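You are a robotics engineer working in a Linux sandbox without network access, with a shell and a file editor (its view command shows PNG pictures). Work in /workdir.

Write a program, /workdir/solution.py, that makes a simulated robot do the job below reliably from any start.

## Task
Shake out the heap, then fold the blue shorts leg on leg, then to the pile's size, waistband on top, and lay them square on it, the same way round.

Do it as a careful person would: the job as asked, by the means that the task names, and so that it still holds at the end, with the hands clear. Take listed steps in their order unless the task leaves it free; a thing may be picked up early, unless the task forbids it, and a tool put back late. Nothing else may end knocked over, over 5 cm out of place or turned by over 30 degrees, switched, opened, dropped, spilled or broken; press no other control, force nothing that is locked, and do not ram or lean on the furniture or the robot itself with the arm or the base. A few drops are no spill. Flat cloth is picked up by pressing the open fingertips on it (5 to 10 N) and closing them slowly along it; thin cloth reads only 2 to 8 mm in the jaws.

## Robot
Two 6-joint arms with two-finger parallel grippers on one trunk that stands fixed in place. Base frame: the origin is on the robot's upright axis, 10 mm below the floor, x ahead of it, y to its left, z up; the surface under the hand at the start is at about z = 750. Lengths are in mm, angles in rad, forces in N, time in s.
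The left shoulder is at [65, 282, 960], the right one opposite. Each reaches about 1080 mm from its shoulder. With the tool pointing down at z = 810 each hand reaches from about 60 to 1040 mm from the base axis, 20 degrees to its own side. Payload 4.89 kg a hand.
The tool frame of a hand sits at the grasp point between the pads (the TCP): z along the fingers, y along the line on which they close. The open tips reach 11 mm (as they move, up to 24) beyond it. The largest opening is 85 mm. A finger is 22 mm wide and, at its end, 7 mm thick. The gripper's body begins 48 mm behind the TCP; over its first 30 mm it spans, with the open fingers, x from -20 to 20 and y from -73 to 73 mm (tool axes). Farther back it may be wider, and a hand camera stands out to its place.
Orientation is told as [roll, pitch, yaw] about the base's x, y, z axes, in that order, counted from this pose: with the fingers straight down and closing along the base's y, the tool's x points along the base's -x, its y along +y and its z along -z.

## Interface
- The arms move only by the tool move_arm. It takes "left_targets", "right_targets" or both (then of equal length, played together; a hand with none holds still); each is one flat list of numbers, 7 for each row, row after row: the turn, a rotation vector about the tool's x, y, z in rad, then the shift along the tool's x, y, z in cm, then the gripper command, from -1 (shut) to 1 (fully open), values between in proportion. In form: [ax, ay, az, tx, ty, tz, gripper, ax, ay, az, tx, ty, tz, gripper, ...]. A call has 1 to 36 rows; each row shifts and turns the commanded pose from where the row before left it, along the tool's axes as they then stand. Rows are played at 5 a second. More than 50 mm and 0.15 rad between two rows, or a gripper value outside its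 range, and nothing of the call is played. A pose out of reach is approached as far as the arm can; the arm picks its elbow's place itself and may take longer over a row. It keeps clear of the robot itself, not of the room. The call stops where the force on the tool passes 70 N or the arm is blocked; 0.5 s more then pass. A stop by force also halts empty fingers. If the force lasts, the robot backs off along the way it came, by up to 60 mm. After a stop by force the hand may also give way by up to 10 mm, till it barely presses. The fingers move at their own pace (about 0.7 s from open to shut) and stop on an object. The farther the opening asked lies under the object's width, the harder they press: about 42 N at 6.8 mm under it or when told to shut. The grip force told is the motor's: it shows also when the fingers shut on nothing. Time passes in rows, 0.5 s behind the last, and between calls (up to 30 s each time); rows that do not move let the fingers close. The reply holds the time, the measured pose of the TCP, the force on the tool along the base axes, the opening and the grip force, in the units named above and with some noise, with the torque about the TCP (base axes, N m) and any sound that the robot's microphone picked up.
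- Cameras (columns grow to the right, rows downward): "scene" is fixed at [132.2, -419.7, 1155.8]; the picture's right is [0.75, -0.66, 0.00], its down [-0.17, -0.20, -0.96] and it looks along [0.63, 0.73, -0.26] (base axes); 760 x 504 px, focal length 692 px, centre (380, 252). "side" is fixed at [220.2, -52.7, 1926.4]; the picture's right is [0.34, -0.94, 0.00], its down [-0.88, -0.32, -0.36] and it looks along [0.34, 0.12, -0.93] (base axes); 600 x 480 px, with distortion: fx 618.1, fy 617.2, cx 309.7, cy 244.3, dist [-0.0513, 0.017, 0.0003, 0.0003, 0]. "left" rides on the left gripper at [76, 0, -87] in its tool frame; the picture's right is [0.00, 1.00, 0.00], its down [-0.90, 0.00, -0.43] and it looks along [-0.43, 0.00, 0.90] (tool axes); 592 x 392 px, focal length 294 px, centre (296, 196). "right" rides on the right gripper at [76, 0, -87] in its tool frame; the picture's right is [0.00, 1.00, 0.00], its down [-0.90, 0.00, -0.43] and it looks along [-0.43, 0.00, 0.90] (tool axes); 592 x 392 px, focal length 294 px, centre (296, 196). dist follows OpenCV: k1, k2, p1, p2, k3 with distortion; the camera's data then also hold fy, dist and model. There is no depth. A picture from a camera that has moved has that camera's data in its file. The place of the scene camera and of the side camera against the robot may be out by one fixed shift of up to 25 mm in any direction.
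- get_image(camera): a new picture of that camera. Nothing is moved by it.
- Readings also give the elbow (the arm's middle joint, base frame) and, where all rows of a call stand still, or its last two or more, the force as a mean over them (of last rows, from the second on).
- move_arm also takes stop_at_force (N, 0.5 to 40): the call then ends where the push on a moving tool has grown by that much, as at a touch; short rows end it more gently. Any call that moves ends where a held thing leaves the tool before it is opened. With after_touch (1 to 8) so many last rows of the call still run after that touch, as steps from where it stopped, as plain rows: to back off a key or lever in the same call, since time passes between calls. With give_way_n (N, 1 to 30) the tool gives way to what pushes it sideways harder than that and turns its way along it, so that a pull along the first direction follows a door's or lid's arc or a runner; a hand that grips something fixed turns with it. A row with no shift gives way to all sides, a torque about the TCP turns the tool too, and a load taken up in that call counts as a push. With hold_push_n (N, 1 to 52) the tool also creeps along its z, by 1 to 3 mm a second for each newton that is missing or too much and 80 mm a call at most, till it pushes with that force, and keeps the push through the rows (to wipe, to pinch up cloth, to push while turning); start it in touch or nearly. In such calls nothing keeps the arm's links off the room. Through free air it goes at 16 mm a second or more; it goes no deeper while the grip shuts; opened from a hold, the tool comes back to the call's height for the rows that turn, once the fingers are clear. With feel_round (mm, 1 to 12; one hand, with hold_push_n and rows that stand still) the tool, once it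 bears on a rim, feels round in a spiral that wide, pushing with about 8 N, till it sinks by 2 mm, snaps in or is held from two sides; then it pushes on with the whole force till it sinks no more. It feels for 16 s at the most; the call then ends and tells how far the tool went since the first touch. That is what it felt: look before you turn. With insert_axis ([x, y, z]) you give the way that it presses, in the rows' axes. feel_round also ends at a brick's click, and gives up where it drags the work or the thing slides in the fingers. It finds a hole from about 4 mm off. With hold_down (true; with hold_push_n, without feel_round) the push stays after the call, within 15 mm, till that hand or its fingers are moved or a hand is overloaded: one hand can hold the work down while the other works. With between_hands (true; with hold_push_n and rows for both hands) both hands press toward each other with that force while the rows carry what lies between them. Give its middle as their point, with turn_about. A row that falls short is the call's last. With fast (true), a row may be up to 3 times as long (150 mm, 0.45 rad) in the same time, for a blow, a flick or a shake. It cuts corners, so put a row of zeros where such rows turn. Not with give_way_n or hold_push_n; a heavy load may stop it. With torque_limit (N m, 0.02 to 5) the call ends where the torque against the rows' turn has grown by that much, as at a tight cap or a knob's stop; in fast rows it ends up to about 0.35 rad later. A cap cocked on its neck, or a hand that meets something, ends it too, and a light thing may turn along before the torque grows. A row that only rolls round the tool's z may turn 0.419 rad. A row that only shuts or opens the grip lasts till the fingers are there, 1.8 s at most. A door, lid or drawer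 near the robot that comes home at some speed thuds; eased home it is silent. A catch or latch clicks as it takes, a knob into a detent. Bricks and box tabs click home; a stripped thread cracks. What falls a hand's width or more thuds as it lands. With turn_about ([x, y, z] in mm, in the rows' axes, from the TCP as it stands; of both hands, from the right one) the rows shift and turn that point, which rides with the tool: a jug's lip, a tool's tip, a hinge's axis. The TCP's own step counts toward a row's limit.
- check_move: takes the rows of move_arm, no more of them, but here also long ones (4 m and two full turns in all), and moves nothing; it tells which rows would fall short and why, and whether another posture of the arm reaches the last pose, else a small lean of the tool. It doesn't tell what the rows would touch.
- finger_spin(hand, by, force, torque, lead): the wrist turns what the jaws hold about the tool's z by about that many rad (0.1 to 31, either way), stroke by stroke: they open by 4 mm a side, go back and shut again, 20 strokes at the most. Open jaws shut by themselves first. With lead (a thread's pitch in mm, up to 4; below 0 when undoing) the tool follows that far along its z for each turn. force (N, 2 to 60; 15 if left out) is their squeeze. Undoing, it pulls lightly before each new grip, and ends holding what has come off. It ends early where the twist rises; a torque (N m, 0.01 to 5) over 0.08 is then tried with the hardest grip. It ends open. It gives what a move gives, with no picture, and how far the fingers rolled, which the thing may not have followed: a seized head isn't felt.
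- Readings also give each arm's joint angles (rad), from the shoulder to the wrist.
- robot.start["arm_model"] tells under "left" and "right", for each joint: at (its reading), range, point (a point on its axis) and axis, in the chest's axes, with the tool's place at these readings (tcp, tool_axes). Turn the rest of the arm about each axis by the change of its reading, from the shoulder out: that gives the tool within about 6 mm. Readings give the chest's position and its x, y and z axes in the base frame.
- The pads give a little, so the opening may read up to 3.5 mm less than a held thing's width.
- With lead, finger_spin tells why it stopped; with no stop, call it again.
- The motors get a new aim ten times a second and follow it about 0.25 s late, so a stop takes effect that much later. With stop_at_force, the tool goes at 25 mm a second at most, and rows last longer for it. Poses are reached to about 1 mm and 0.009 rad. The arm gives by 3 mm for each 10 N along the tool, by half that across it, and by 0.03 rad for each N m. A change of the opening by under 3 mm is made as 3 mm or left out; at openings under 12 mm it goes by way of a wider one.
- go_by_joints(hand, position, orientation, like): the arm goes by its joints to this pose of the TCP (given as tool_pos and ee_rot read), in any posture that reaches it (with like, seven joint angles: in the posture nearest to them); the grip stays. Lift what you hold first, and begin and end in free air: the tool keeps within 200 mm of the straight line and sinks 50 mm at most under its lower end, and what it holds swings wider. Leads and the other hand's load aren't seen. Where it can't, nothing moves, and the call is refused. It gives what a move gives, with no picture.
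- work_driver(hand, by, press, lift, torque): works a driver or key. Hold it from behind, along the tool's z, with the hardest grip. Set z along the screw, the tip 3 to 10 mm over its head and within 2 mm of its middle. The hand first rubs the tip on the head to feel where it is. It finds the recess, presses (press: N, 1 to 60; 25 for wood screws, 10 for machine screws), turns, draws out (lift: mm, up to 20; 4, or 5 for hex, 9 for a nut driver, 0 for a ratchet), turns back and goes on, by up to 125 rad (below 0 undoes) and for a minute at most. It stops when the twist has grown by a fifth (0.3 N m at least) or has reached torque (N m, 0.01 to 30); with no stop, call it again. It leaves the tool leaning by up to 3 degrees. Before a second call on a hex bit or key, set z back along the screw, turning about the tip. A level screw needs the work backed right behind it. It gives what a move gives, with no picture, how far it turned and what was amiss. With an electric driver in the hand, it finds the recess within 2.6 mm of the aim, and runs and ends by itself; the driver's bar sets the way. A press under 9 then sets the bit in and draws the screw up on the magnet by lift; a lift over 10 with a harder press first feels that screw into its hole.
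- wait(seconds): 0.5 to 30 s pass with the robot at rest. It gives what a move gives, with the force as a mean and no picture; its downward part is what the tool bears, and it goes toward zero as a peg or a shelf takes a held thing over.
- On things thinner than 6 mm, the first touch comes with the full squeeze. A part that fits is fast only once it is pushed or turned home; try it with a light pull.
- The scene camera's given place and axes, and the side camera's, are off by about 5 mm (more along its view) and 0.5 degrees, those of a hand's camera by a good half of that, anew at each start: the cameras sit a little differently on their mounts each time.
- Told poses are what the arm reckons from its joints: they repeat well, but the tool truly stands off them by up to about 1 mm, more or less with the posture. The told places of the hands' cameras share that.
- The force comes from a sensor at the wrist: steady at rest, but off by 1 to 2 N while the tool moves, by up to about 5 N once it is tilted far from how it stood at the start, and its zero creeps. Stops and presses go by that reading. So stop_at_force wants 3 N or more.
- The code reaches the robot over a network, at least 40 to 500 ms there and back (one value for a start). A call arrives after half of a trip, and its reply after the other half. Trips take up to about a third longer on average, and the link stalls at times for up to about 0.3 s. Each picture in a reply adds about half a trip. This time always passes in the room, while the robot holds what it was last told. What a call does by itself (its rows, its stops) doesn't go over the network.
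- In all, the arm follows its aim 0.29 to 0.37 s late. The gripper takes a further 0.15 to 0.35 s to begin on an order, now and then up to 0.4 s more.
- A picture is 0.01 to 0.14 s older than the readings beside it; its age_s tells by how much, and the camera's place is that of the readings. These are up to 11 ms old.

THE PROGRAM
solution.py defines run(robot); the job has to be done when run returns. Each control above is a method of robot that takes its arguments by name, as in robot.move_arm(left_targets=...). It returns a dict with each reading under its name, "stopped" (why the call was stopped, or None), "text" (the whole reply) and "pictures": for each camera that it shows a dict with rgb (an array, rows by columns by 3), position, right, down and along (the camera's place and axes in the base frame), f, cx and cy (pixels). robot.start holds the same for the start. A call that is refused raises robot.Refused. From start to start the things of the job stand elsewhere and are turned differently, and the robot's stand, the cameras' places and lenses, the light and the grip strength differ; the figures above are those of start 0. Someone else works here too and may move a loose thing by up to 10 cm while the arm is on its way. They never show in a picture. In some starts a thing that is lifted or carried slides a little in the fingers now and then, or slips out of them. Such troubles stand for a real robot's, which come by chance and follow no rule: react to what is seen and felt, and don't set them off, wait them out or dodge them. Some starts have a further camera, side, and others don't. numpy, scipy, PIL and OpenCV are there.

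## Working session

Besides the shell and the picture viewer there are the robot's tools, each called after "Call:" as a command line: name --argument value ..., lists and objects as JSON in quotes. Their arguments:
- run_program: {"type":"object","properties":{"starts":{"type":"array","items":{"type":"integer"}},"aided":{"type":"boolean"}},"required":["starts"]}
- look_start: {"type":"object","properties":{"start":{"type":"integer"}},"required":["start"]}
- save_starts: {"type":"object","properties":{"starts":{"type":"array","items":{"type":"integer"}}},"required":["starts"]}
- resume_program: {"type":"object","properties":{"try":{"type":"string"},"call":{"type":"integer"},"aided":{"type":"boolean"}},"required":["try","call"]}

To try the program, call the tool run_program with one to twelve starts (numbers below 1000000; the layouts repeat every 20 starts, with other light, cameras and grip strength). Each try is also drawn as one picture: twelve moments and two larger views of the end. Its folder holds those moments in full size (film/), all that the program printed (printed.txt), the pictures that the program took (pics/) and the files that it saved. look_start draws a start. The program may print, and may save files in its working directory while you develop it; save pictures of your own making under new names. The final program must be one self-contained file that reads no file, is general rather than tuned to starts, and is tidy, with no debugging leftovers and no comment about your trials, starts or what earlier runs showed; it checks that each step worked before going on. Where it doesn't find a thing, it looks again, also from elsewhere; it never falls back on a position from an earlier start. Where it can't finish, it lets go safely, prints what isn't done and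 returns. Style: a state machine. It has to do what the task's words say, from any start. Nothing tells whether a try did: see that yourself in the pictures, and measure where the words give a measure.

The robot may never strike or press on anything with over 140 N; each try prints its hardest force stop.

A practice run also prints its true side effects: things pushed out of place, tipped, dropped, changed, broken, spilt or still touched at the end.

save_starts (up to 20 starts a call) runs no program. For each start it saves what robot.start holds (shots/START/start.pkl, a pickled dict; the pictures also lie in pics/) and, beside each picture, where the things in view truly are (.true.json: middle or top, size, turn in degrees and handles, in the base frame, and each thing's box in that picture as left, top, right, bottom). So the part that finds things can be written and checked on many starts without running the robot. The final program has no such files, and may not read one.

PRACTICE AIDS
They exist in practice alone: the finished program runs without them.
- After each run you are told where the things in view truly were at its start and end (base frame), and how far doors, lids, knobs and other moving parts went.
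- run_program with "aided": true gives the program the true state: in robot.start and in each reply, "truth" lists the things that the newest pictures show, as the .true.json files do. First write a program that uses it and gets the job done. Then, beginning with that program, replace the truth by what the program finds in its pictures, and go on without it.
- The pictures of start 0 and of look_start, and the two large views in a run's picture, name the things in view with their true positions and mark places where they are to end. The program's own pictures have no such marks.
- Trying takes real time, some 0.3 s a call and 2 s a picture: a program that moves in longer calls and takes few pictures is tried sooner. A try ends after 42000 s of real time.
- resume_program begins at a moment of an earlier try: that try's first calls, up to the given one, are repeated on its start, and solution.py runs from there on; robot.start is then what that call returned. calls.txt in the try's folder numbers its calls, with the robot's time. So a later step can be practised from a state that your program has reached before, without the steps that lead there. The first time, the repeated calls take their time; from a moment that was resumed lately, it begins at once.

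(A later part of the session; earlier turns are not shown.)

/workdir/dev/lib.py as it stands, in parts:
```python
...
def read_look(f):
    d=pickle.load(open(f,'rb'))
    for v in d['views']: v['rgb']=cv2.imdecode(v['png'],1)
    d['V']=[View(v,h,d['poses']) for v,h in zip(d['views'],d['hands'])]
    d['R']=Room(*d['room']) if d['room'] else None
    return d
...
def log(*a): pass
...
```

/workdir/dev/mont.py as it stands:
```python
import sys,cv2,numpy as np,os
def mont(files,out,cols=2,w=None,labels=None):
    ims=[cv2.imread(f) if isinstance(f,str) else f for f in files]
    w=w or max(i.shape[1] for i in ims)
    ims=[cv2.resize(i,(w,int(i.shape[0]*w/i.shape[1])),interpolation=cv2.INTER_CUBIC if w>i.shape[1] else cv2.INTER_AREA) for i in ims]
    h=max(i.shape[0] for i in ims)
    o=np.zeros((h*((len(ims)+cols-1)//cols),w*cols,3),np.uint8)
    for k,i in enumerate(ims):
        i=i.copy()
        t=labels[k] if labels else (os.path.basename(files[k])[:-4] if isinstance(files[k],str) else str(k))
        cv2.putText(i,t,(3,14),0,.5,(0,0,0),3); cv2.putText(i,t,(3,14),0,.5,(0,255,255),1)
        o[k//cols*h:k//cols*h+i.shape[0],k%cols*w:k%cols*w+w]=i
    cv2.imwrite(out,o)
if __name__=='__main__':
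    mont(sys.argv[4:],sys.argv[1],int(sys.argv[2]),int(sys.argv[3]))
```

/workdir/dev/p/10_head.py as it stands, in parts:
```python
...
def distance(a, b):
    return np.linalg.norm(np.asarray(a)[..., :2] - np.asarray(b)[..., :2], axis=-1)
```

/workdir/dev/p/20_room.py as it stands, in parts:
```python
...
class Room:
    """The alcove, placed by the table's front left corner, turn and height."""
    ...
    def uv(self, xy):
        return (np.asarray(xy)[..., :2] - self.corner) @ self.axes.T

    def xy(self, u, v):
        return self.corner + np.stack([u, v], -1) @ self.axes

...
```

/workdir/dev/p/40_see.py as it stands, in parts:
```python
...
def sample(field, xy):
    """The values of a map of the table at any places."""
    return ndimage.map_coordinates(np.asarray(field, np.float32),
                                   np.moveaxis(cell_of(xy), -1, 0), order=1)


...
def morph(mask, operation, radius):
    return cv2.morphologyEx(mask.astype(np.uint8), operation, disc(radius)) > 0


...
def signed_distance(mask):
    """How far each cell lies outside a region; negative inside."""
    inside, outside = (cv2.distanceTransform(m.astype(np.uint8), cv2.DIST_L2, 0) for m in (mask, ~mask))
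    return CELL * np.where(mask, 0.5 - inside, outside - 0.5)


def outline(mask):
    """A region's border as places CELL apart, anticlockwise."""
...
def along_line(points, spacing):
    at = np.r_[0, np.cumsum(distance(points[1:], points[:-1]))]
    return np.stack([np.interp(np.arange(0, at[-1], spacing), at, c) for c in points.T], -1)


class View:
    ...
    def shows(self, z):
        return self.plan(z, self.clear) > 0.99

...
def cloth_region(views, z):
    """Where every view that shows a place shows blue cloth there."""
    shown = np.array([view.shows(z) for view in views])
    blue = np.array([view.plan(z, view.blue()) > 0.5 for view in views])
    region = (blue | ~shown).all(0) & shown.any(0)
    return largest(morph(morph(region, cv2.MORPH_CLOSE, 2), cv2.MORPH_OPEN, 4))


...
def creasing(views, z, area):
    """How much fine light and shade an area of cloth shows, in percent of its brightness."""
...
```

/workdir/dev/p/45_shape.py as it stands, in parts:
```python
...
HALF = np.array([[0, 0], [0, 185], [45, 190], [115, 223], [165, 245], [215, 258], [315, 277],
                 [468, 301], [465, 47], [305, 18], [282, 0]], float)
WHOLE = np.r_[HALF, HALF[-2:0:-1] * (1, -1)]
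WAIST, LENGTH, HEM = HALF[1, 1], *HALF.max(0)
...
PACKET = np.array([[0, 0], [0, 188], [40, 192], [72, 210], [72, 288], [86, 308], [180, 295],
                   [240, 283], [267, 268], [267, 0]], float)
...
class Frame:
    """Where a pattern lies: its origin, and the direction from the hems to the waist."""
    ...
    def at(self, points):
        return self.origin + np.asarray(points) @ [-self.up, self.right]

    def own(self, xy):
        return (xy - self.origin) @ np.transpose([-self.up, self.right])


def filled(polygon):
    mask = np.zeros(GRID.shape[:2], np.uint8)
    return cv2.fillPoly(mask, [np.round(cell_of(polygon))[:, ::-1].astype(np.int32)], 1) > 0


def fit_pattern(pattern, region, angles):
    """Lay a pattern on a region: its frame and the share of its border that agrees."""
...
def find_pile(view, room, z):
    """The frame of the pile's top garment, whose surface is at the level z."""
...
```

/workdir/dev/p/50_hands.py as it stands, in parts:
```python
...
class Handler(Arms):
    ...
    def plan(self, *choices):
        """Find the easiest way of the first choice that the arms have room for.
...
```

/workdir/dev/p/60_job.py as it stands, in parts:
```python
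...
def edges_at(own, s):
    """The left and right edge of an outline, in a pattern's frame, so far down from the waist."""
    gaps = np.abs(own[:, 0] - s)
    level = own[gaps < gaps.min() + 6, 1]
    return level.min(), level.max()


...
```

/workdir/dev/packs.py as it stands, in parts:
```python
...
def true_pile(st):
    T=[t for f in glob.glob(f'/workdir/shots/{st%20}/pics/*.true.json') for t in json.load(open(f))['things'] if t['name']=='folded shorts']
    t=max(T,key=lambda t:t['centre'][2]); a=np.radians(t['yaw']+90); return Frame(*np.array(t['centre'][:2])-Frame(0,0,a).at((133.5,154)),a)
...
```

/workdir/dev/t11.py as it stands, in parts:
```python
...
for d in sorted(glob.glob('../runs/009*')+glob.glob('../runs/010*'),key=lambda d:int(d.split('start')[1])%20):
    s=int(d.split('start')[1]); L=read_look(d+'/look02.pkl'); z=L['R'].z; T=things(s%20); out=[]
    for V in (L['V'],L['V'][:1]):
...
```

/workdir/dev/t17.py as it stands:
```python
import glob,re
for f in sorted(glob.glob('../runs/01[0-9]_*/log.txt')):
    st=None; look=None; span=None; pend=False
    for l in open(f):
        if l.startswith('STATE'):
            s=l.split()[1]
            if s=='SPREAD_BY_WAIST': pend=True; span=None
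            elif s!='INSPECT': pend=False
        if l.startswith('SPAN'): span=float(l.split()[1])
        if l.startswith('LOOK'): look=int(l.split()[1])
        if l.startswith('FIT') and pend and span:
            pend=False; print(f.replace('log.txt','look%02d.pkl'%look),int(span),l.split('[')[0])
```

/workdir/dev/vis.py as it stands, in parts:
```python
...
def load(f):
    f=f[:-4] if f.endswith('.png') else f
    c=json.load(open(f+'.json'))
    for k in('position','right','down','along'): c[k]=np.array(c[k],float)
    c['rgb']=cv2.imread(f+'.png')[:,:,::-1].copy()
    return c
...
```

View /workdir/v/a.png

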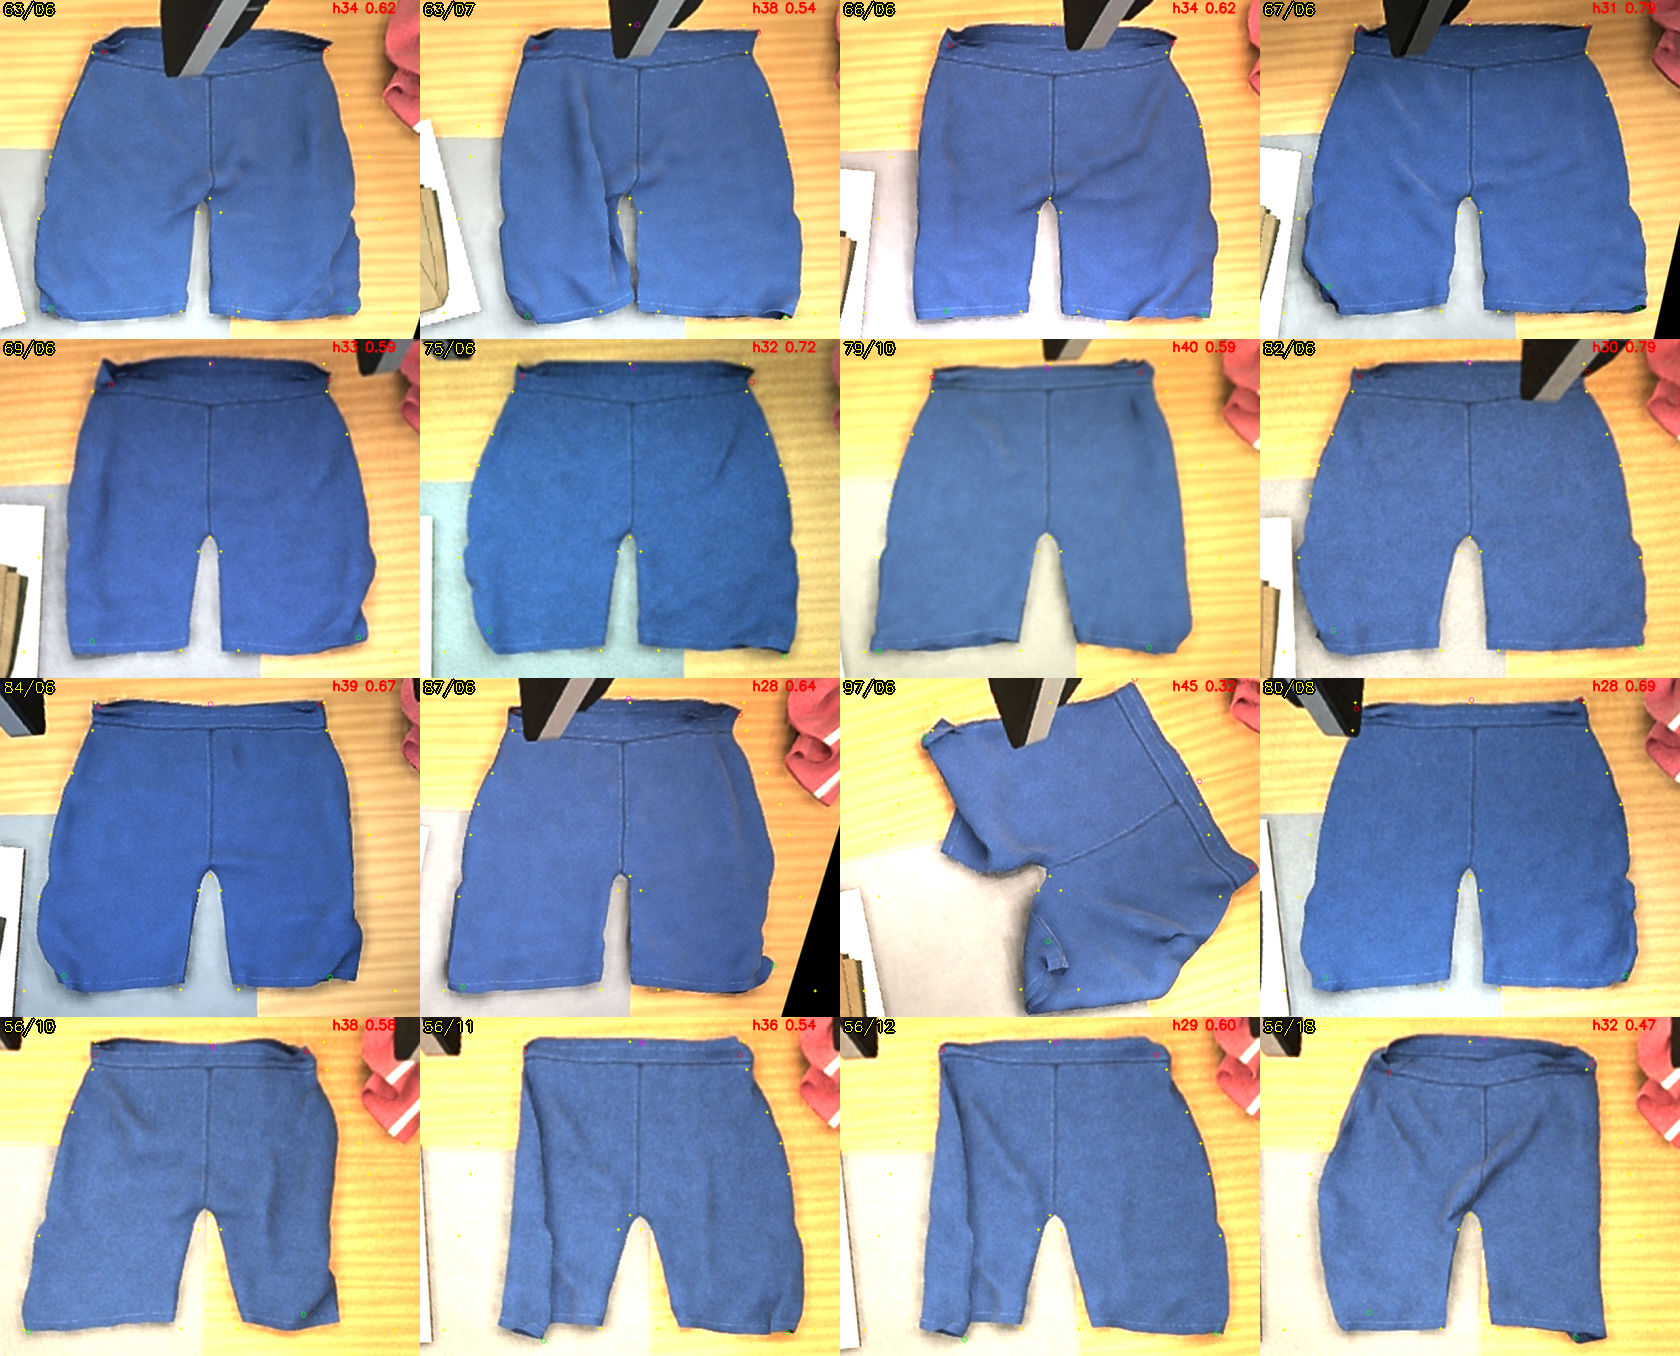

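```bash
cd /workdir/dev; cat > t18.py <<'E'
from lib import *
import subprocess
fs=[l.split() for l in subprocess.check_output('python3 t17.py',shell=True,text=True).split('\n') if l]
for f in fs[int(sys.argv[1])::2]:
    d=read_look(f[0]); R=d['R']; m=cloth_region(d['V'],R.z+3); F,sh=fit_pattern(WHOLE,m,[R.yaw])
    if sh<.42: continue
    gap=signed_distance(m)
    cr=[creasing(d['V'],R.z+3,m&filled(F.at(np.array([[45,40],[45,340],[470,340],[470,70]])*(1,s)))) for s in(-1,1)]
    side=along_line(HALF[1:8],10)
    g=[sample(gap,F.at(side*(1,s))) for s in(-1,1)]
    print(f[0].split('start')[1].replace('look','')[:-4],f[1],'%.2f'%sh,'cr %.1f %.1f'%tuple(cr),'mean %d %d'%(g[0].mean(),g[1].mean()),'max %d %d'%(g[0].max(),g[1].max()))
E
export OMP_NUM_THREADS=1; (python3 t18.py 0 & python3 t18.py 1; wait) | sort | awk '{printf "%s | ", $0} NR%3==0{print ""}'; sed -n '/STATE SPREAD_BY_WAIST/,/LOOK 6/p' ../runs/012_start97/log.txt | head -28 | cut -c1-210
```

```text
52/10 331 0.80 cr 0.9 0.8 mean 2 15 max 16 59 | 53/08 328 0.77 cr 0.6 0.6 mean 5 4 max 26 29 | 54/09 333 0.90 cr 0.7 0.6 mean 2 1 max 28 18 | 
56/10 298 0.58 cr 0.8 1.0 mean 2 59 max 17 94 | 56/11 314 0.54 cr 1.9 0.8 mean 66 6 max 94 29 | 56/12 296 0.60 cr 2.0 0.7 mean 62 4 max 93 17 | 
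56/13 299 0.63 cr 1.7 0.7 mean 56 3 max 85 18 | 56/14 301 0.43 cr 1.9 2.8 mean 62 34 max 108 58 | 56/18 278 0.47 cr 1.0 0.9 mean 36 47 max 83 82 | 
56/19 301 0.64 cr 1.1 0.9 mean 20 10 max 31 27 | 56/20 310 0.75 cr 0.8 0.7 mean 13 8 max 19 20 | 57/08 312 0.70 cr 0.9 0.6 mean 10 14 max 59 43 | 
57/09 322 0.74 cr 0.8 0.6 mean 6 8 max 43 25 | 58/10 325 0.66 cr 0.7 0.6 mean 8 19 max 28 52 | 58/11 323 0.66 cr 0.5 0.8 mean 2 25 max 16 52 | 
58/12 320 0.66 cr 0.5 0.7 mean 2 17 max 15 41 | 58/13 325 0.71 cr 0.5 0.6 mean 4 12 max 19 31 | 59/07 330 0.70 cr 0.5 0.8 mean 11 16 max 17 61 | 
59/08 331 0.78 cr 0.6 0.5 mean 10 4 max 30 30 | 59/17 319 0.85 cr 0.6 0.5 mean 9 4 max 23 24 | 60/17 321 0.79 cr 0.7 1.7 mean 8 11 max 18 31 | 
62/15 321 0.71 cr 0.7 0.7 mean 8 18 max 26 46 | 63/06 331 0.62 cr 0.5 1.0 mean 6 32 max 29 62 | 63/07 262 0.54 cr 1.1 0.5 mean 55 4 max 107 39 | 
63/08 289 0.57 cr 1.1 0.5 mean 60 2 max 122 36 | 63/09 288 0.56 cr 1.1 0.5 mean 57 3 max 114 37 | 63/12 335 0.84 cr 0.5 0.4 mean 3 4 max 33 36 | 
64/09 324 0.68 cr 0.5 0.5 mean 4 25 max 29 63 | 64/10 335 0.84 cr 0.6 0.7 mean 6 8 max 24 23 | 65/08 332 0.81 cr 0.6 0.7 mean 7 5 max 45 42 | 
66/06 319 0.62 cr 0.7 1.1 mean 46 9 max 84 44 | 66/07 326 0.91 cr 0.5 0.5 mean 3 2 max 23 16 | 67/06 326 0.79 cr 0.7 0.7 mean 14 5 max 64 18 | 
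67/07 336 0.89 cr 0.8 0.6 mean 2 0 max 22 9 | 68/11 335 0.78 cr 0.6 0.6 mean 6 6 max 28 28 | 69/06 304 0.59 cr 0.9 0.8 mean 36 14 max 77 50 | 
69/07 271 0.63 cr 2.6 0.6 mean 96 0 max 120 23 | 69/08 234 0.57 cr 1.0 0.7 mean 114 2 max 122 29 | 69/11 329 0.81 cr 0.7 0.7 mean 1 2 max 33 14 | 
70/09 325 0.71 cr 0.7 0.9 mean 9 18 max 53 53 | 71/06 338 0.67 cr 0.6 0.6 mean 12 13 max 50 41 | 73/10 327 0.77 cr 0.7 0.7 mean 5 22 max 22 67 | 
73/11 297 0.69 cr 2.9 0.8 mean 75 2 max 114 12 | 74/10 337 0.77 cr 1.1 1.0 mean 4 14 max 17 40 | 75/06 338 0.72 cr 0.6 0.8 mean 15 9 max 64 40 | 
75/07 335 0.81 cr 0.6 0.7 mean 12 1 max 55 24 | 76/08 333 0.84 cr 0.6 0.6 mean 1 0 max 18 23 | 78/06 331 0.85 cr 0.6 0.7 mean 5 5 max 16 27 | 
79/10 283 0.59 cr 0.5 0.5 mean 4 55 max 13 89 | 79/11 241 0.62 cr 0.4 0.5 mean 7 66 max 15 90 | 80/08 328 0.69 cr 0.6 0.8 mean 12 9 max 43 48 | 
81/12 336 0.88 cr 0.6 0.6 mean 0 1 max 11 21 | 82/06 329 0.79 cr 0.6 0.6 mean 10 3 max 58 23 | 82/07 331 0.78 cr 0.6 0.6 mean 10 2 max 49 25 | 
84/06 329 0.67 cr 0.6 0.7 mean 9 28 max 54 66 | 84/07 333 0.90 cr 0.6 0.7 mean 1 1 max 17 22 | 87/06 288 0.64 cr 0.7 0.8 mean 5 41 max 14 75 | 
87/07 322 0.79 cr 0.9 0.7 mean 6 9 max 24 16 | 91/06 284 0.63 cr 1.1 0.8 mean 32 5 max 64 34 | 91/07 290 0.67 cr 1.8 0.7 mean 59 0 max 73 22 | 
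91/09 287 0.56 cr 1.1 1.1 mean 29 16 max 55 59 | 91/10 291 0.61 cr 2.0 1.0 mean 63 7 max 80 46 | 95/06 314 0.82 cr 0.5 0.5 mean 8 5 max 40 23 | 
97/12 340 0.75 cr 0.7 1.0 mean 8 12 max 24 44 | STATE SPREAD_BY_WAIST
#50 t125.2 w1774 n10 {'fast': True}  | l [774, 59, 869] F[-0.4, 0.2, -0.5] o50.4 | r [606, -204, 867] F[0.5, -0.1, -0.1] o50.4
#51 t127.1 w1787 n6   | l [774, 59, 778] F[-0.3, 0.1, -0.4] o50.4 | r [607, -204, 778] F[0.7, 0.1, 0.8] o50.4
#52 t135.7 w1971 n6 {'hold_push_n': 8.0}  | l [775, 58, 775] F[0.0, -1.0, 8.5] o4.3 | r [607, -204, 775] F[0.7, 0.6, 8.9] o4.7
      T [[651, -402, 750], [888, 146, 753], [598, -216, 771], [803, -474, 764], [680, -349, 755]] 0.49 811.0
#53 t139.7 w2040 n12 {'fast': True}  | l [511, 8, 1331] F[-0.4, -0.4, -1.1] o3.6 | r [484, -301, 1332] F[-0.2, 0.3, -0.9] o4.0
      T [[479, -103, 750], [491, 89, 1207], [481, -317, 1328], [390, -370, 985], [422, -332, 1140]] 0.14 1338.0
#54 t141.1 w2063 n5 {'stop_at_force': 3.5} STOP stopped in row 3 (right hand): the force on the tool changed by as muc | l [512, 18, 1329] F[0.0, -1.6, -1.2] o3.6 | r [483, -310, 1331] F[0.0, 0.0, -0.8] o4.0
      T [[483, -105, 750], [494, 88, 1197], [481, -325, 1328], [413, -394, 983], [431, -352, 1139]] 0.14 1338.0
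SPAN 320.4385865719258
#55 t142.2 w2080 n2   | l [509, 13, 1332] F[0.2, -0.4, -1.6] o2.9 | r [479, -306, 1332] F[0.2, -0.3, -0.8] o4.0
      T [[485, -105, 750], [494, 93, 1205], [476, -321, 1328], [405, -386, 983], [425, -345, 1139]] 0.15 1338.0
#56 t144.7 w2115 n8 {'fast': True}  | l [509, 13, 1332] F[-0.1, -0.6, -1.7] o2.9 | r [479, -306, 1332] F[0.2, 0.5, -0.7] o4.0
      T [[485, -106, 750], [494, 95, 1207], [476, -321, 1328], [410, -391, 982], [427, -345, 1138]] 0.14 1338.0
#57 t146.8 w2146 n7   | l [241, 50, 1240] F[0.0, -0.5, -1.6] o2.9 | r [212, -270, 1239] F[-0.3, 0.6, -1.4] o4.0
      T [[407, -75, 755], [194, 112, 1117], [209, -286, 1236], [153, -366, 890], [160, -322, 1048]] 0.21 1246.0
#58 t151.6 w2228 n20   | l [814, -2, 786] F[-2.5, -0.5, 3.9] o3.2 | r [794, -325, 781] F[1.9, 1.7, -1.1] o4.0
      T [[448, -66, 750], [823, 18, 749], [790, -340, 780], [454, -418, 761], [614, -383, 753]] 0.7 793.0
#59 t153.9 w2270 n1   | l [814, -2, 786] F[-0.7, 0.3, 0.0] o34.9 | r [794, -325, 782] F[2.2, 1.2, -1.1] o34.9
      T [[448, -66, 750], [828, 16, 749], [799, -336, 778], [455, -418, 761], [614, -383, 753]] 0.72 793.0
#60 t155.9 w2301 n6   | l [845, -3, 874] F[-0.3, 0.1, -0.3] o34.9 | r [824, -329, 874] F[1.3, 0.7, -0.8] o34.9
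      T [[448, -66, 750], [827, 14, 751], [805, -338, 758], [454, -418, 761], [614, -383, 753]] 0.72 793.0
STATE INSPECT
#61 t159.5 w2305 n12 {'fast': True}  | l [421, 170, 1380] F[-0.1, -0.2, -0.5] o85.3 | r [420, -171, 1379] F[0.3, 0.4, 0.3] o85.3
LOOK 6 call 63
STATE SPREAD_BY_WAIST
TROUBLE the arms have no room for the move @ ['spread_by_waist', 'lift_by_grips', 'plan']
STATE RECOVER
```

```bash
cd /workdir/dev; r=../runs; cat looks.py | head -20; python3 looks.py ../v/a.png 4 400 $r/012_start72/look{03,04,05,06,07,08,09,10,11,12}.pkl $r/012_start74/look05.pkl $r/012_start76/look05.pkl
```

```text
"""looks.py OUT COLS WIDTH files...: top views of saved looks with truth marks"""
from lib import *
def read_look(f):
    d=pickle.load(open(f,'rb'))
    for v in d['views']: v['rgb']=cv2.imdecode(v['png'],1)
    d['V']=[View(v,h,d['poses']) for v,h in zip(d['views'],d['hands'])]
    d['R']=Room(*d['room']) if d['room'] else None
    return d
def top(d,marks=True,z=None):
    z=z or (d['R'].z if d['R'] else 745)+4; V=d['V']
    V=sorted(V,key=lambda v:-cv2.Laplacian(cv2.GaussianBlur(v.rgb,(0,0),.7),-1).std())
    im=V[0].plan(z)
    if len(V)>1: im=np.where(V[0].shows(z)[...,None],im,V[1].plan(z))
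    im=up(255*(np.clip(im,0,255)/255)**.8)
    t=d['truth']
    if t and marks:
        for p,c in zip(t['own_corners']+[t['neck']],[(0,255,0)]*2+[(0,0,255)]*2+[(255,0,255)]): cv2.circle(im,px(p),4,c,1)
    return im
def crop(im): return im[40:450,160:660]
if __name__=='__main__':
```

View /workdir/v/a.png

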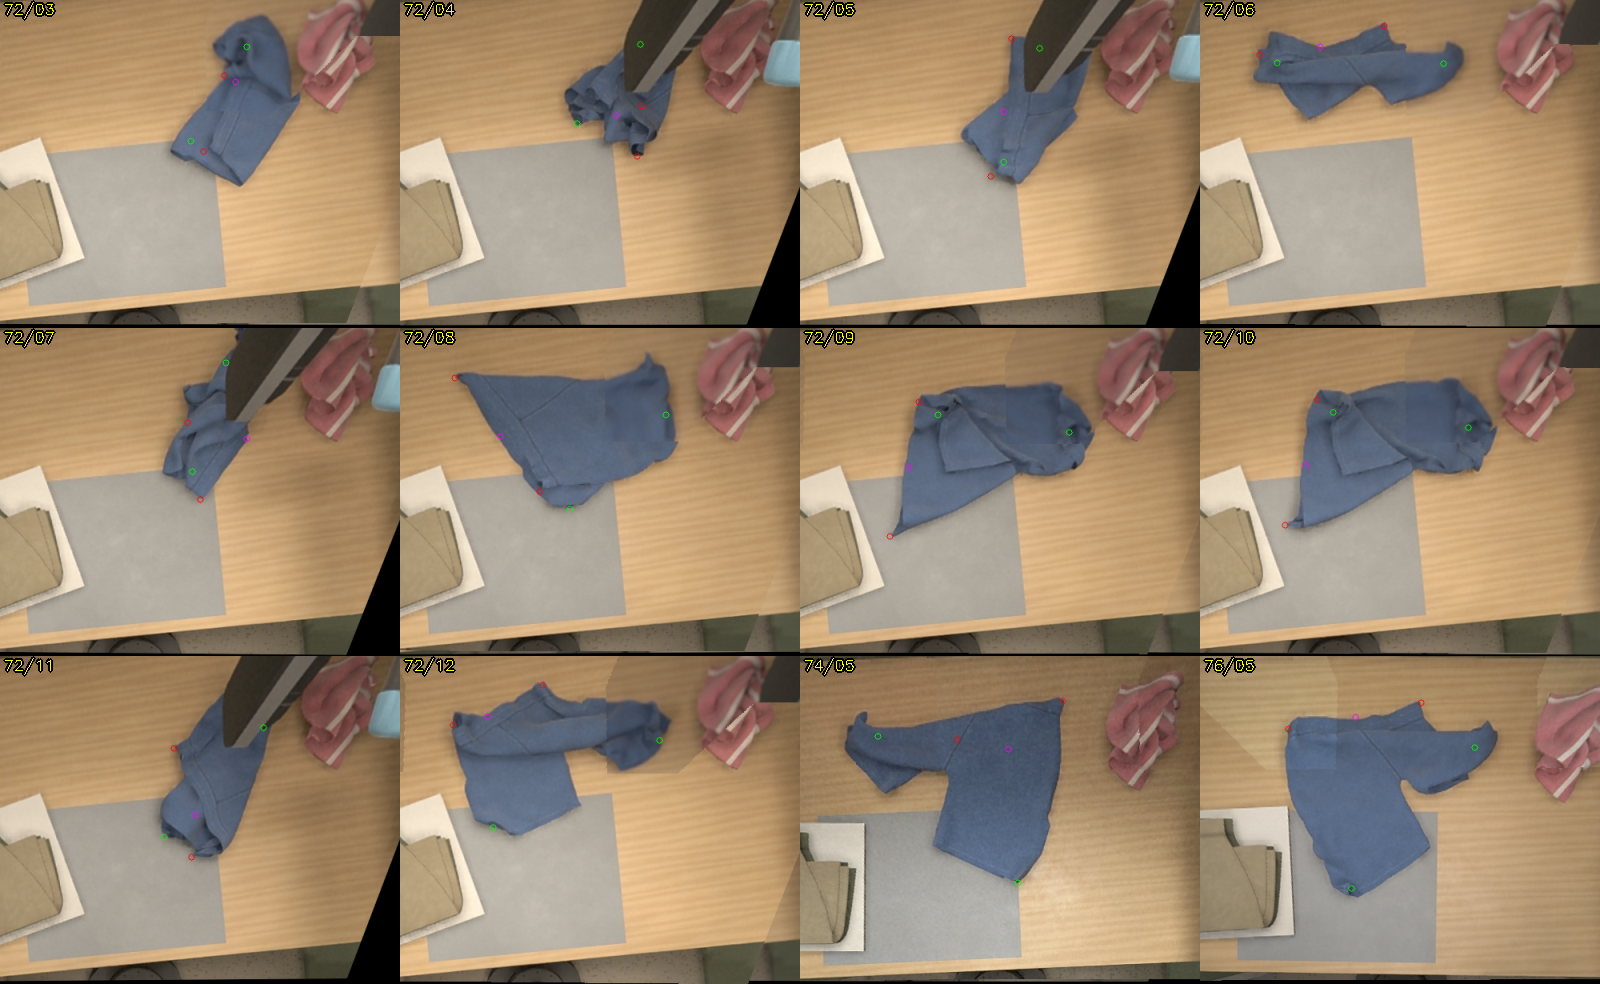

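```bash
cd /workdir/dev; cat > t19.py <<'E'
"""half fold against packet"""
from lib import *
import re
from packs import true_pile
for d in sys.argv[1:]:
    L=open(d+'/log.txt').read().split('\n'); look=None; half=None; packs=[]; lean=None
    for l in L:
        if l.startswith('LOOK'): look=int(l.split()[1])
        if l.startswith('LEAN'): half=look; packs=[]; lean=float(l.split()[1])
        if l.startswith('PACKET'): packs.append(look)
    if not packs: continue
    st=int(d.split('start')[1].split('_')[0]); G=true_pile(st)
    a=read_look(d+'/look%02d.pkl'%half); R=a['R']; m=cloth_region(a['V'],R.z+6); F,sh=fit_pattern(HALF,m,[R.yaw]); o=F.own(outline(m))
    l0,l1=edges_at(o,30)[0],edges_at(o,242)[0]
    P=find_pile(read_look(d+'/look%02d.pkl'%(half-1))['V'][0],R,R.z+41)
    b=read_look(d+'/look%02d.pkl'%packs[min(1,len(packs)-1)]); ring=outline(cloth_region(b['V'],R.z+55)); p=P.own(ring); rect=cv2.minAreaRect(p.astype(np.float32))
    print(st,'half left %d,%d r267 %d rmax %d s %d..%d'%(l0,l1,edges_at(o,267)[1],o[:,1].max(),o[:,0].min(),o[:,0].max()),'| lean %.2f'%lean,'left %d,%d'%(edges_at(p,p[:,0].min()+30)[0],edges_at(p,p[:,0].max()-40)[0]),'rfold %d rmax %d'%(edges_at(p,p[:,0].max()-30)[1],p[:,1].max()),'s %d..%d'%(p[:,0].min(),p[:,0].max()),'rect %d %d %.1f'%(*sorted(rect[1]),(rect[2]+45)%90-45),'pile err',G.own(P.at((133,154)))-(133,154),'%.3f'%(P.angle-G.angle))
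E
python3 t19.py ../runs/012_*; r=../runs; python3 flats.py ../v/a.png 5 300 $r/012_start74/look15.pkl $r/012_start76/look13.pkl $r/012_start78/look11.pkl $r/012_start80/look13.pkl $r/012_start82/look12.pkl $r/012_start84/look12.pkl $r/012_start87/look12.pkl $r/012_start95/look11.pkl $r/012_start97/look17.pkl; grep -h "hold_push_n': 2" $r/012_*/log.txt | grep STOP | cut -c1-250
```

```text
74 half left 6,-2 r267 269 rmax 299 s 8..466 | lean 0.25 left 10,8 rfold 296 rmax 306 s 8..299 rect 285 303 -3.6 pile err [0.42 0.46] -0.003
76 half left 5,-6 r267 267 rmax 296 s 3..466 | lean 0.28 left 10,17 rfold 294 rmax 307 s 29..302 rect 268 297 2.2 pile err [ 2.24 -1.55] 0.001
78 half left 6,-1 r267 266 rmax 298 s 2..467 | lean 0.35 left 17,13 rfold 289 rmax 304 s 20..301 rect 273 293 -3.0 pile err [ 0.64 -3.41] 0.002
80 half left 6,-8 r267 265 rmax 296 s 0..464 | lean 0.27 left 17,5 rfold 303 rmax 307 s 14..298 rect 283 302 0.1 pile err [ 5.74 -1.4 ] 0.005
82 half left 2,-1 r267 269 rmax 299 s 6..469 | lean 0.18 left 1,6 rfold 287 rmax 296 s 33..304 rect 268 295 1.2 pile err [ 2.43 -3.77] -0.012
84 half left 8,-8 r267 268 rmax 299 s -5..467 | lean 0.32 left 5,11 rfold 305 rmax 310 s 24..305 rect 280 304 0.9 pile err [1.66 1.32] 0.000
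87 half left 4,4 r267 264 rmax 298 s -1..467 | lean 0.38 left -7,8 rfold 291 rmax 295 s 19..302 rect 282 302 0.4 pile err [ 2.04 -5.24] -0.012
95 half left 4,-4 r267 271 rmax 295 s -7..470 | lean 0.44 left -9,11 rfold 292 rmax 297 s 23..304 rect 280 303 2.9 pile err [2.09 3.45] -0.003
97 half left 6,-3 r267 271 rmax 293 s 3..465 | lean 0.48 left 16,6 rfold 303 rmax 305 s 2..293 rect 289 297 -1.4 pile err [ 5.53 -2.3 ] -0.015
```

View /workdir/v/a.png

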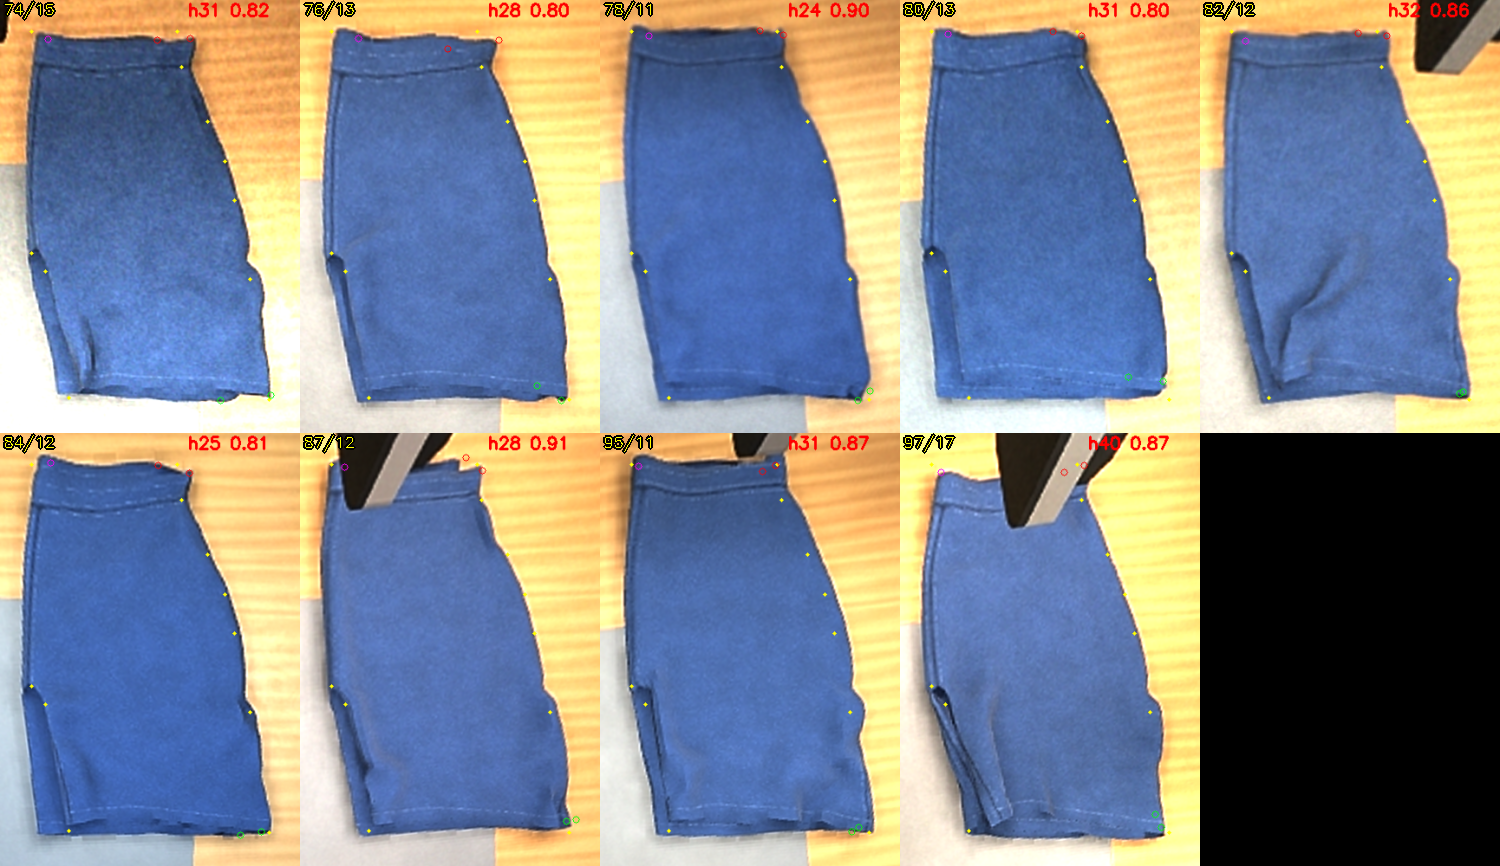

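```bash
cd /workdir/dev; cat > t20.py <<'E'
"""mismatch of top and lower corners (s,w) through fold and strokes"""
from lib import *
import re,ast
for d in sys.argv[1:]:
    L=open(d+'/log.txt').read().split('\n'); ks=[i for i,l in enumerate(L) if l=='STATE FOLD_LEGS']
    if not ks: continue
    R=read_look(d+'/look02.pkl')['R']; out=[]; P=None; order=None; last=''
    for i,l in enumerate(L):
        if l.startswith('      T'): P=R.uv(np.array(ast.literal_eval(l[l.index('[['):l.index(']]')+2]),float))
        if i==ks[-1]: order=(np.argsort(P[:2,1]),2+np.argsort(P[2:4,1])); out.append('w%d/%d'%(P[4,1]-P[order[1][0],1],P[order[1][1],1]-P[4,1]))
        if order is None: continue
        tag=None
        if l.startswith('#') and ' n1 ' in l and len(out)==1: tag='held'
        if l.startswith('STATE INSPECT') or l.startswith('STATE SQUARE_UP') and 'end' not in last: tag='end' if 'SQU' in l else 'i'
        if tag:
            last=tag; out.append(tag+' '+' '.join('%d,%d'%tuple((P[a]-P[b])*(-1,1)) for a,b in order[::-1]))
    print(d[-2:],' | '.join(out))
E
python3 t20.py ../runs/011_* ../runs/012_*; grep -h "STOP" ../runs/012_*/log.txt | grep hold_push | cut -c1-230
```

```text
63 w186/183 | held 12,0 11,7 | i 4,32 16,39 | i 3,29 14,27 | end -34,16 12,37
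65 w171/190 | held 10,-11 16,-28 | i 5,25 14,-17 | i 5,23 11,-24 | end -16,28 40,13
66 w175/195 | held 13,-10 -2,-18 | i 13,25 -6,9 | i 12,23 -7,8 | i 10,29 -19,45 | i 23,10 179,-14 | i 93,269 -326,469
67 w184/187 | held 12,-22 -4,-23 | i 4,21 1,-2 | i 6,18 1,-3 | end 6,36 28,5
68 w185/183 | held 8,0 -5,-25 | i 0,27 4,4 | i 0,26 0,-24 | end -11,37 33,2
69 w194/179 | held 8,1 -13,-8 | i 3,37 -10,18 | i 4,36 -13,8 | i 0,43 -14,69 | i 13,42 165,89 | i -8,11 139,107
70 w187/179 | held -11,-4 -27,-21 | i -17,42 -28,-7 | i -18,41 -32,-27 | i -18,45 -31,-26 | i -19,42 -31,-30 | i -21,44 -29,-31 | i -22,41 -29,-33 | i -26,45 -28,-32
71 w186/188 | held 15,-15 -13,-31 | i 14,18 -16,-22 | i 14,17 -15,-28 | end 2,12 39,10
75 w182/195 | held 17,-22 -38,-52 | i 13,9 -34,-43 | i 13,4 -33,-43 | end 3,30 42,19
81 w176/196 | held 2,-18 10,-20 | i 8,3 6,9 | i 7,-11 5,0 | end -25,7 47,-3
74 w187/181 | held 2,-5 -5,4 | i -2,31 0,49 | i -3,30 -1,44 | i -1,42 -7,64 | end 3,53 37,43
76 w191/175 | held 5,4 6,0 | i -1,54 11,17 | i -2,53 9,10 | i -12,63 17,31 | end -28,66 22,36
78 w180/189 | held 12,-22 -1,-40 | i 8,15 0,-31 | i 7,14 -1,-35 | i 8,29 10,-16 | end 4,34 31,-20
80 w186/176 | held 25,11 2,-31 | i 12,33 0,-9 | i 12,34 -7,-21 | i 9,35 9,43 | end -1,52 24,33
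82 w186/192 | held 11,-15 -9,-58 | i 7,23 -4,-70 | i 6,22 -5,-73 | i 4,35 2,-4 | end 2,37 31,3
84 w186/177 | held 13,-9 -11,-9 | i 8,36 -7,33 | i 9,36 -7,30 | i 8,39 -4,25 | end 22,55 28,20
87 w179/193 | held 26,-23 1,-35 | i 21,17 0,-25 | i 20,15 0,-26 | i 17,19 2,-11 | end 24,25 22,-17
95 w179/194 | held -2,-9 0,-44 | i -3,-3 0,-48 | i -4,-5 3,-51 | i -7,17 4,-9 | end 1,19 56,-1
97 w191/178 | held -5,-6 -3,-31 | i -8,19 13,8 | i -7,18 12,8 | i -7,25 16,7 | end -6,25 34,9
```

```bash
cd /workdir/dev; grep -h -B3 "STOP" ../runs/012_start{74,78,95}/log.txt | grep -v "  T " | grep -B2 STOP | grep -v stop_at | grep -B1 STOP | cut -c1-230; grep -c . ../runs/012_start78/calls.txt; grep -n -i "stop" ../runs/012_start78/calls.txt | cut -c1-260
```

```text
STATE TRAIL_OUT
#53 t136.7 w1956 n13 {'fast': True} STOP stopped in row 11 (right hand): the held thing left the tool; the comm | r [480, -29, 1380] F[0.1, -0.3, 0.5] o0.0
--
#138 t335.4 w4664 n11 {'hold_push_n': 2}  | r [367, -204, 765] F[10.7, 25.8, 0.8] o4.4
#139 t336.6 w4680 n3  STOP stopped in row 3 (right hand): the held thing left the tool; the comma | l [440, -2, 823] F[-1.1, 1.5, -1.8] o1.6 | r [364, -210, 832] F[-0.4, -0.1, -0.5] o2.1
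--
#84 t206.1 w2875 n9 {'hold_push_n': 2}  | r [786, -235, 767] F[-4.1, 13.6, 4.4] o3.3
#85 t207.3 w2902 n3  STOP stopped in row 3 (right hand): the held thing left the tool; the comma | l [723, -55, 826] F[-0.6, -0.6, 0.1] o1.7 | r [787, -239, 835] F[1.3, 0.7, -0.9] o1.3
--
#94 t227.3 w3143 n11 {'hold_push_n': 2}  | l [353, -275, 767] F[11.8, 22.2, 7.8] o5.0
#95 t228.4 w3167 n3  STOP stopped in row 3 (right hand): the held thing left the tool; the comma | l [348, -279, 834] F[-0.3, 0.0, 0.9] o1.7 | r [458, -82, 830] F[0.8, 0.4, -1.0] o1.3
--
#120 t281.2 w3956 n4 {'hold_push_n': 18.0, 'hold_down': False}  | l [360, 400, 809] F[0.5, -0.1, 11.7] o45.9 | r [364, 253, 806] F[0.9, -3.8, 12.9] o46.9
#121 t282.4 w3992 n3  STOP stopped in row 3 (right hand): the held thing left the tool; the comma | l [360, 400, 875] F[0.0, -1.1, -0.3] o45.2 | r [363, 253, 871] F[0.4, -0.8, 0.3] o45.2
--
#84 t194.9 w2753 n9 {'hold_push_n': 2}  | r [779, -190, 763] F[-10.8, 17.9, 5.2] o4.1
#85 t196.1 w2779 n3  STOP stopped in row 3 (left hand): the held thing left the tool; the comman | l [695, -24, 819] F[-0.4, 0.3, -0.6] o2.0 | r [782, -195, 831] F[0.1, 0.2, -0.2] o1.2
--
#116 t263.9 w3742 n4 {'hold_push_n': 18.0, 'hold_down': False}  | r [300, 472, 803] F[0.0, -4.8, 15.4] o46.4
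#117 t265.3 w3775 n3  STOP stopped in row 3 (right hand): the held thing left the tool; the comma | r [299, 471, 863] F[0.7, 0.7, 0.0] o45.2
--
#120 t271.1 w3840 n4 {'hold_push_n': 18.0, 'hold_down': False}  | r [300, 303, 804] F[-1.6, -0.9, 13.0] o46.4
#121 t272.3 w3870 n3  STOP stopped in row 3 (right hand): the held thing left the tool; the comma | r [299, 302, 866] F[0.5, 0.3, 0.0] o45.2
--
#124 t277.8 w3950 n4 {'hold_push_n': 18.0, 'hold_down': False}  | r [275, 436, 806] F[-0.8, -2.3, 13.9] o46.8
#125 t279.0 w3985 n3  STOP stopped in row 3 (right hand): the held thing left the tool; the comma | r [275, 435, 868] F[0.4, 0.5, 0.1] o45.2
--
#128 t285.6 w4077 n4 {'hold_push_n': 18.0, 'hold_down': False}  | r [278, 293, 802] F[0.0, -0.4, 13.4] o46.8
#129 t286.7 w4108 n3  STOP stopped in row 3 (right hand): the held thing left the tool; the comma | r [278, 291, 865] F[0.4, 0.0, 0.5] o45.2
133
```

```bash
cd /workdir/dev; cp -r p p_012; cat > t21.py <<'E'
from lib import *
L=pickle.load(open('/workdir/dev/layouts.pkl','rb'))
for k in range(20):
    R=Room(*L[k][0]); P=Frame(*L[k][1]); raw=R.uv(P.at([(0, HEM), (280, HEM)]))[:, 1].max() + HEM + 40; lane=np.clip(raw,720,745)
    F=Frame(*R.xy(550,lane),R.yaw); o=P.own(F.at([(440,-280),(210,-250),(468,-301)]))
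    print(k,int(raw),distance(o,np.clip(o,(-20,-5),(285,325))).astype(int),end=' | ')
print()
# picture of the pile before and after the lay
ims=[]
for d in sorted(glob.glob('../runs/012_*')):
    look=half=None; packs=[]
    for l in open(d+'/log.txt'):
        if l.startswith('LOOK'): look=int(l.split()[1])
        if l.startswith('LEAN'): half=look; packs=[]
        if l.startswith('PACKET'): packs.append(look)
    if not packs: continue
    a,b=(read_look(d+'/look%02d.pkl'%n) for n in (half-1,packs[1])); R=a['R']; z=R.z+41; a,b=a['V'][0],b['V'][0]; P=find_pile(a,R,z)
    region=cloth_region([b],z+14)
    ring=morph(filled(P.at(PACKET)),cv2.MORPH_DILATE,60)&~morph(region,cv2.MORPH_DILATE,14)&a.shows(z)&b.shows(z)
    A,B=(np.log(cv2.GaussianBlur(v.plan(z),(0,0),2).sum(-1)+10) for v in (a,b)); out=[]
    for sh in ((0,0),(5,0),(-5,0),(0,5),(10,0),(0,10),(0,-10),(25,0),(0,25)):
        c=(np.roll(A,sh,(0,1))-B)[ring]; out.append('%.2f'%np.mean(np.abs(c-np.median(c))>.2))
    print(d[-2:],*out)
E
python3 t21.py
```

```text
0 762 [22 81  0] | 1 748 [38 64 17] | 2 770 [13 49  0] | 3 771 [21 95 41] | 4 721 [49 66 30] | 5 730 [37 68 16] | 6 731 [63 67 46] | 7 762 [59 49 43] | 8 752 [56 58 39] | 9 754 [39 57 20] | 10 702 [55 84 34] | 11 743 [41 96 17] | 12 761 [ 33 104  52] | 13 769 [53 39 38] | 14 728 [42 67 21] | 15 697 [59 91 38] | 16 751 [30 77 19] | 17 685 [ 72 101  51] | 18 748 [35 83 12] | 19 724 [ 42 111  16] | 
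74 0.00 0.08 0.06 0.06 0.16 0.09 0.23 0.34 0.19
76 0.00 0.08 0.08 0.04 0.14 0.07 0.13 0.33 0.19
78 0.00 0.11 0.09 0.05 0.23 0.08 0.15 0.34 0.22
80 0.00 0.08 0.08 0.04 0.20 0.09 0.15 0.40 0.23
82 0.00 0.10 0.11 0.07 0.22 0.11 0.16 0.40 0.22
84 0.00 0.09 0.12 0.08 0.18 0.13 0.28 0.38 0.25
87 0.01 0.08 0.08 0.08 0.16 0.14 0.22 0.36 0.26
95 0.00 0.11 0.13 0.20 0.21 0.25 0.38 0.38 0.33
97 0.03 0.12 0.12 0.29 0.23 0.34 0.37 0.47 0.35
```

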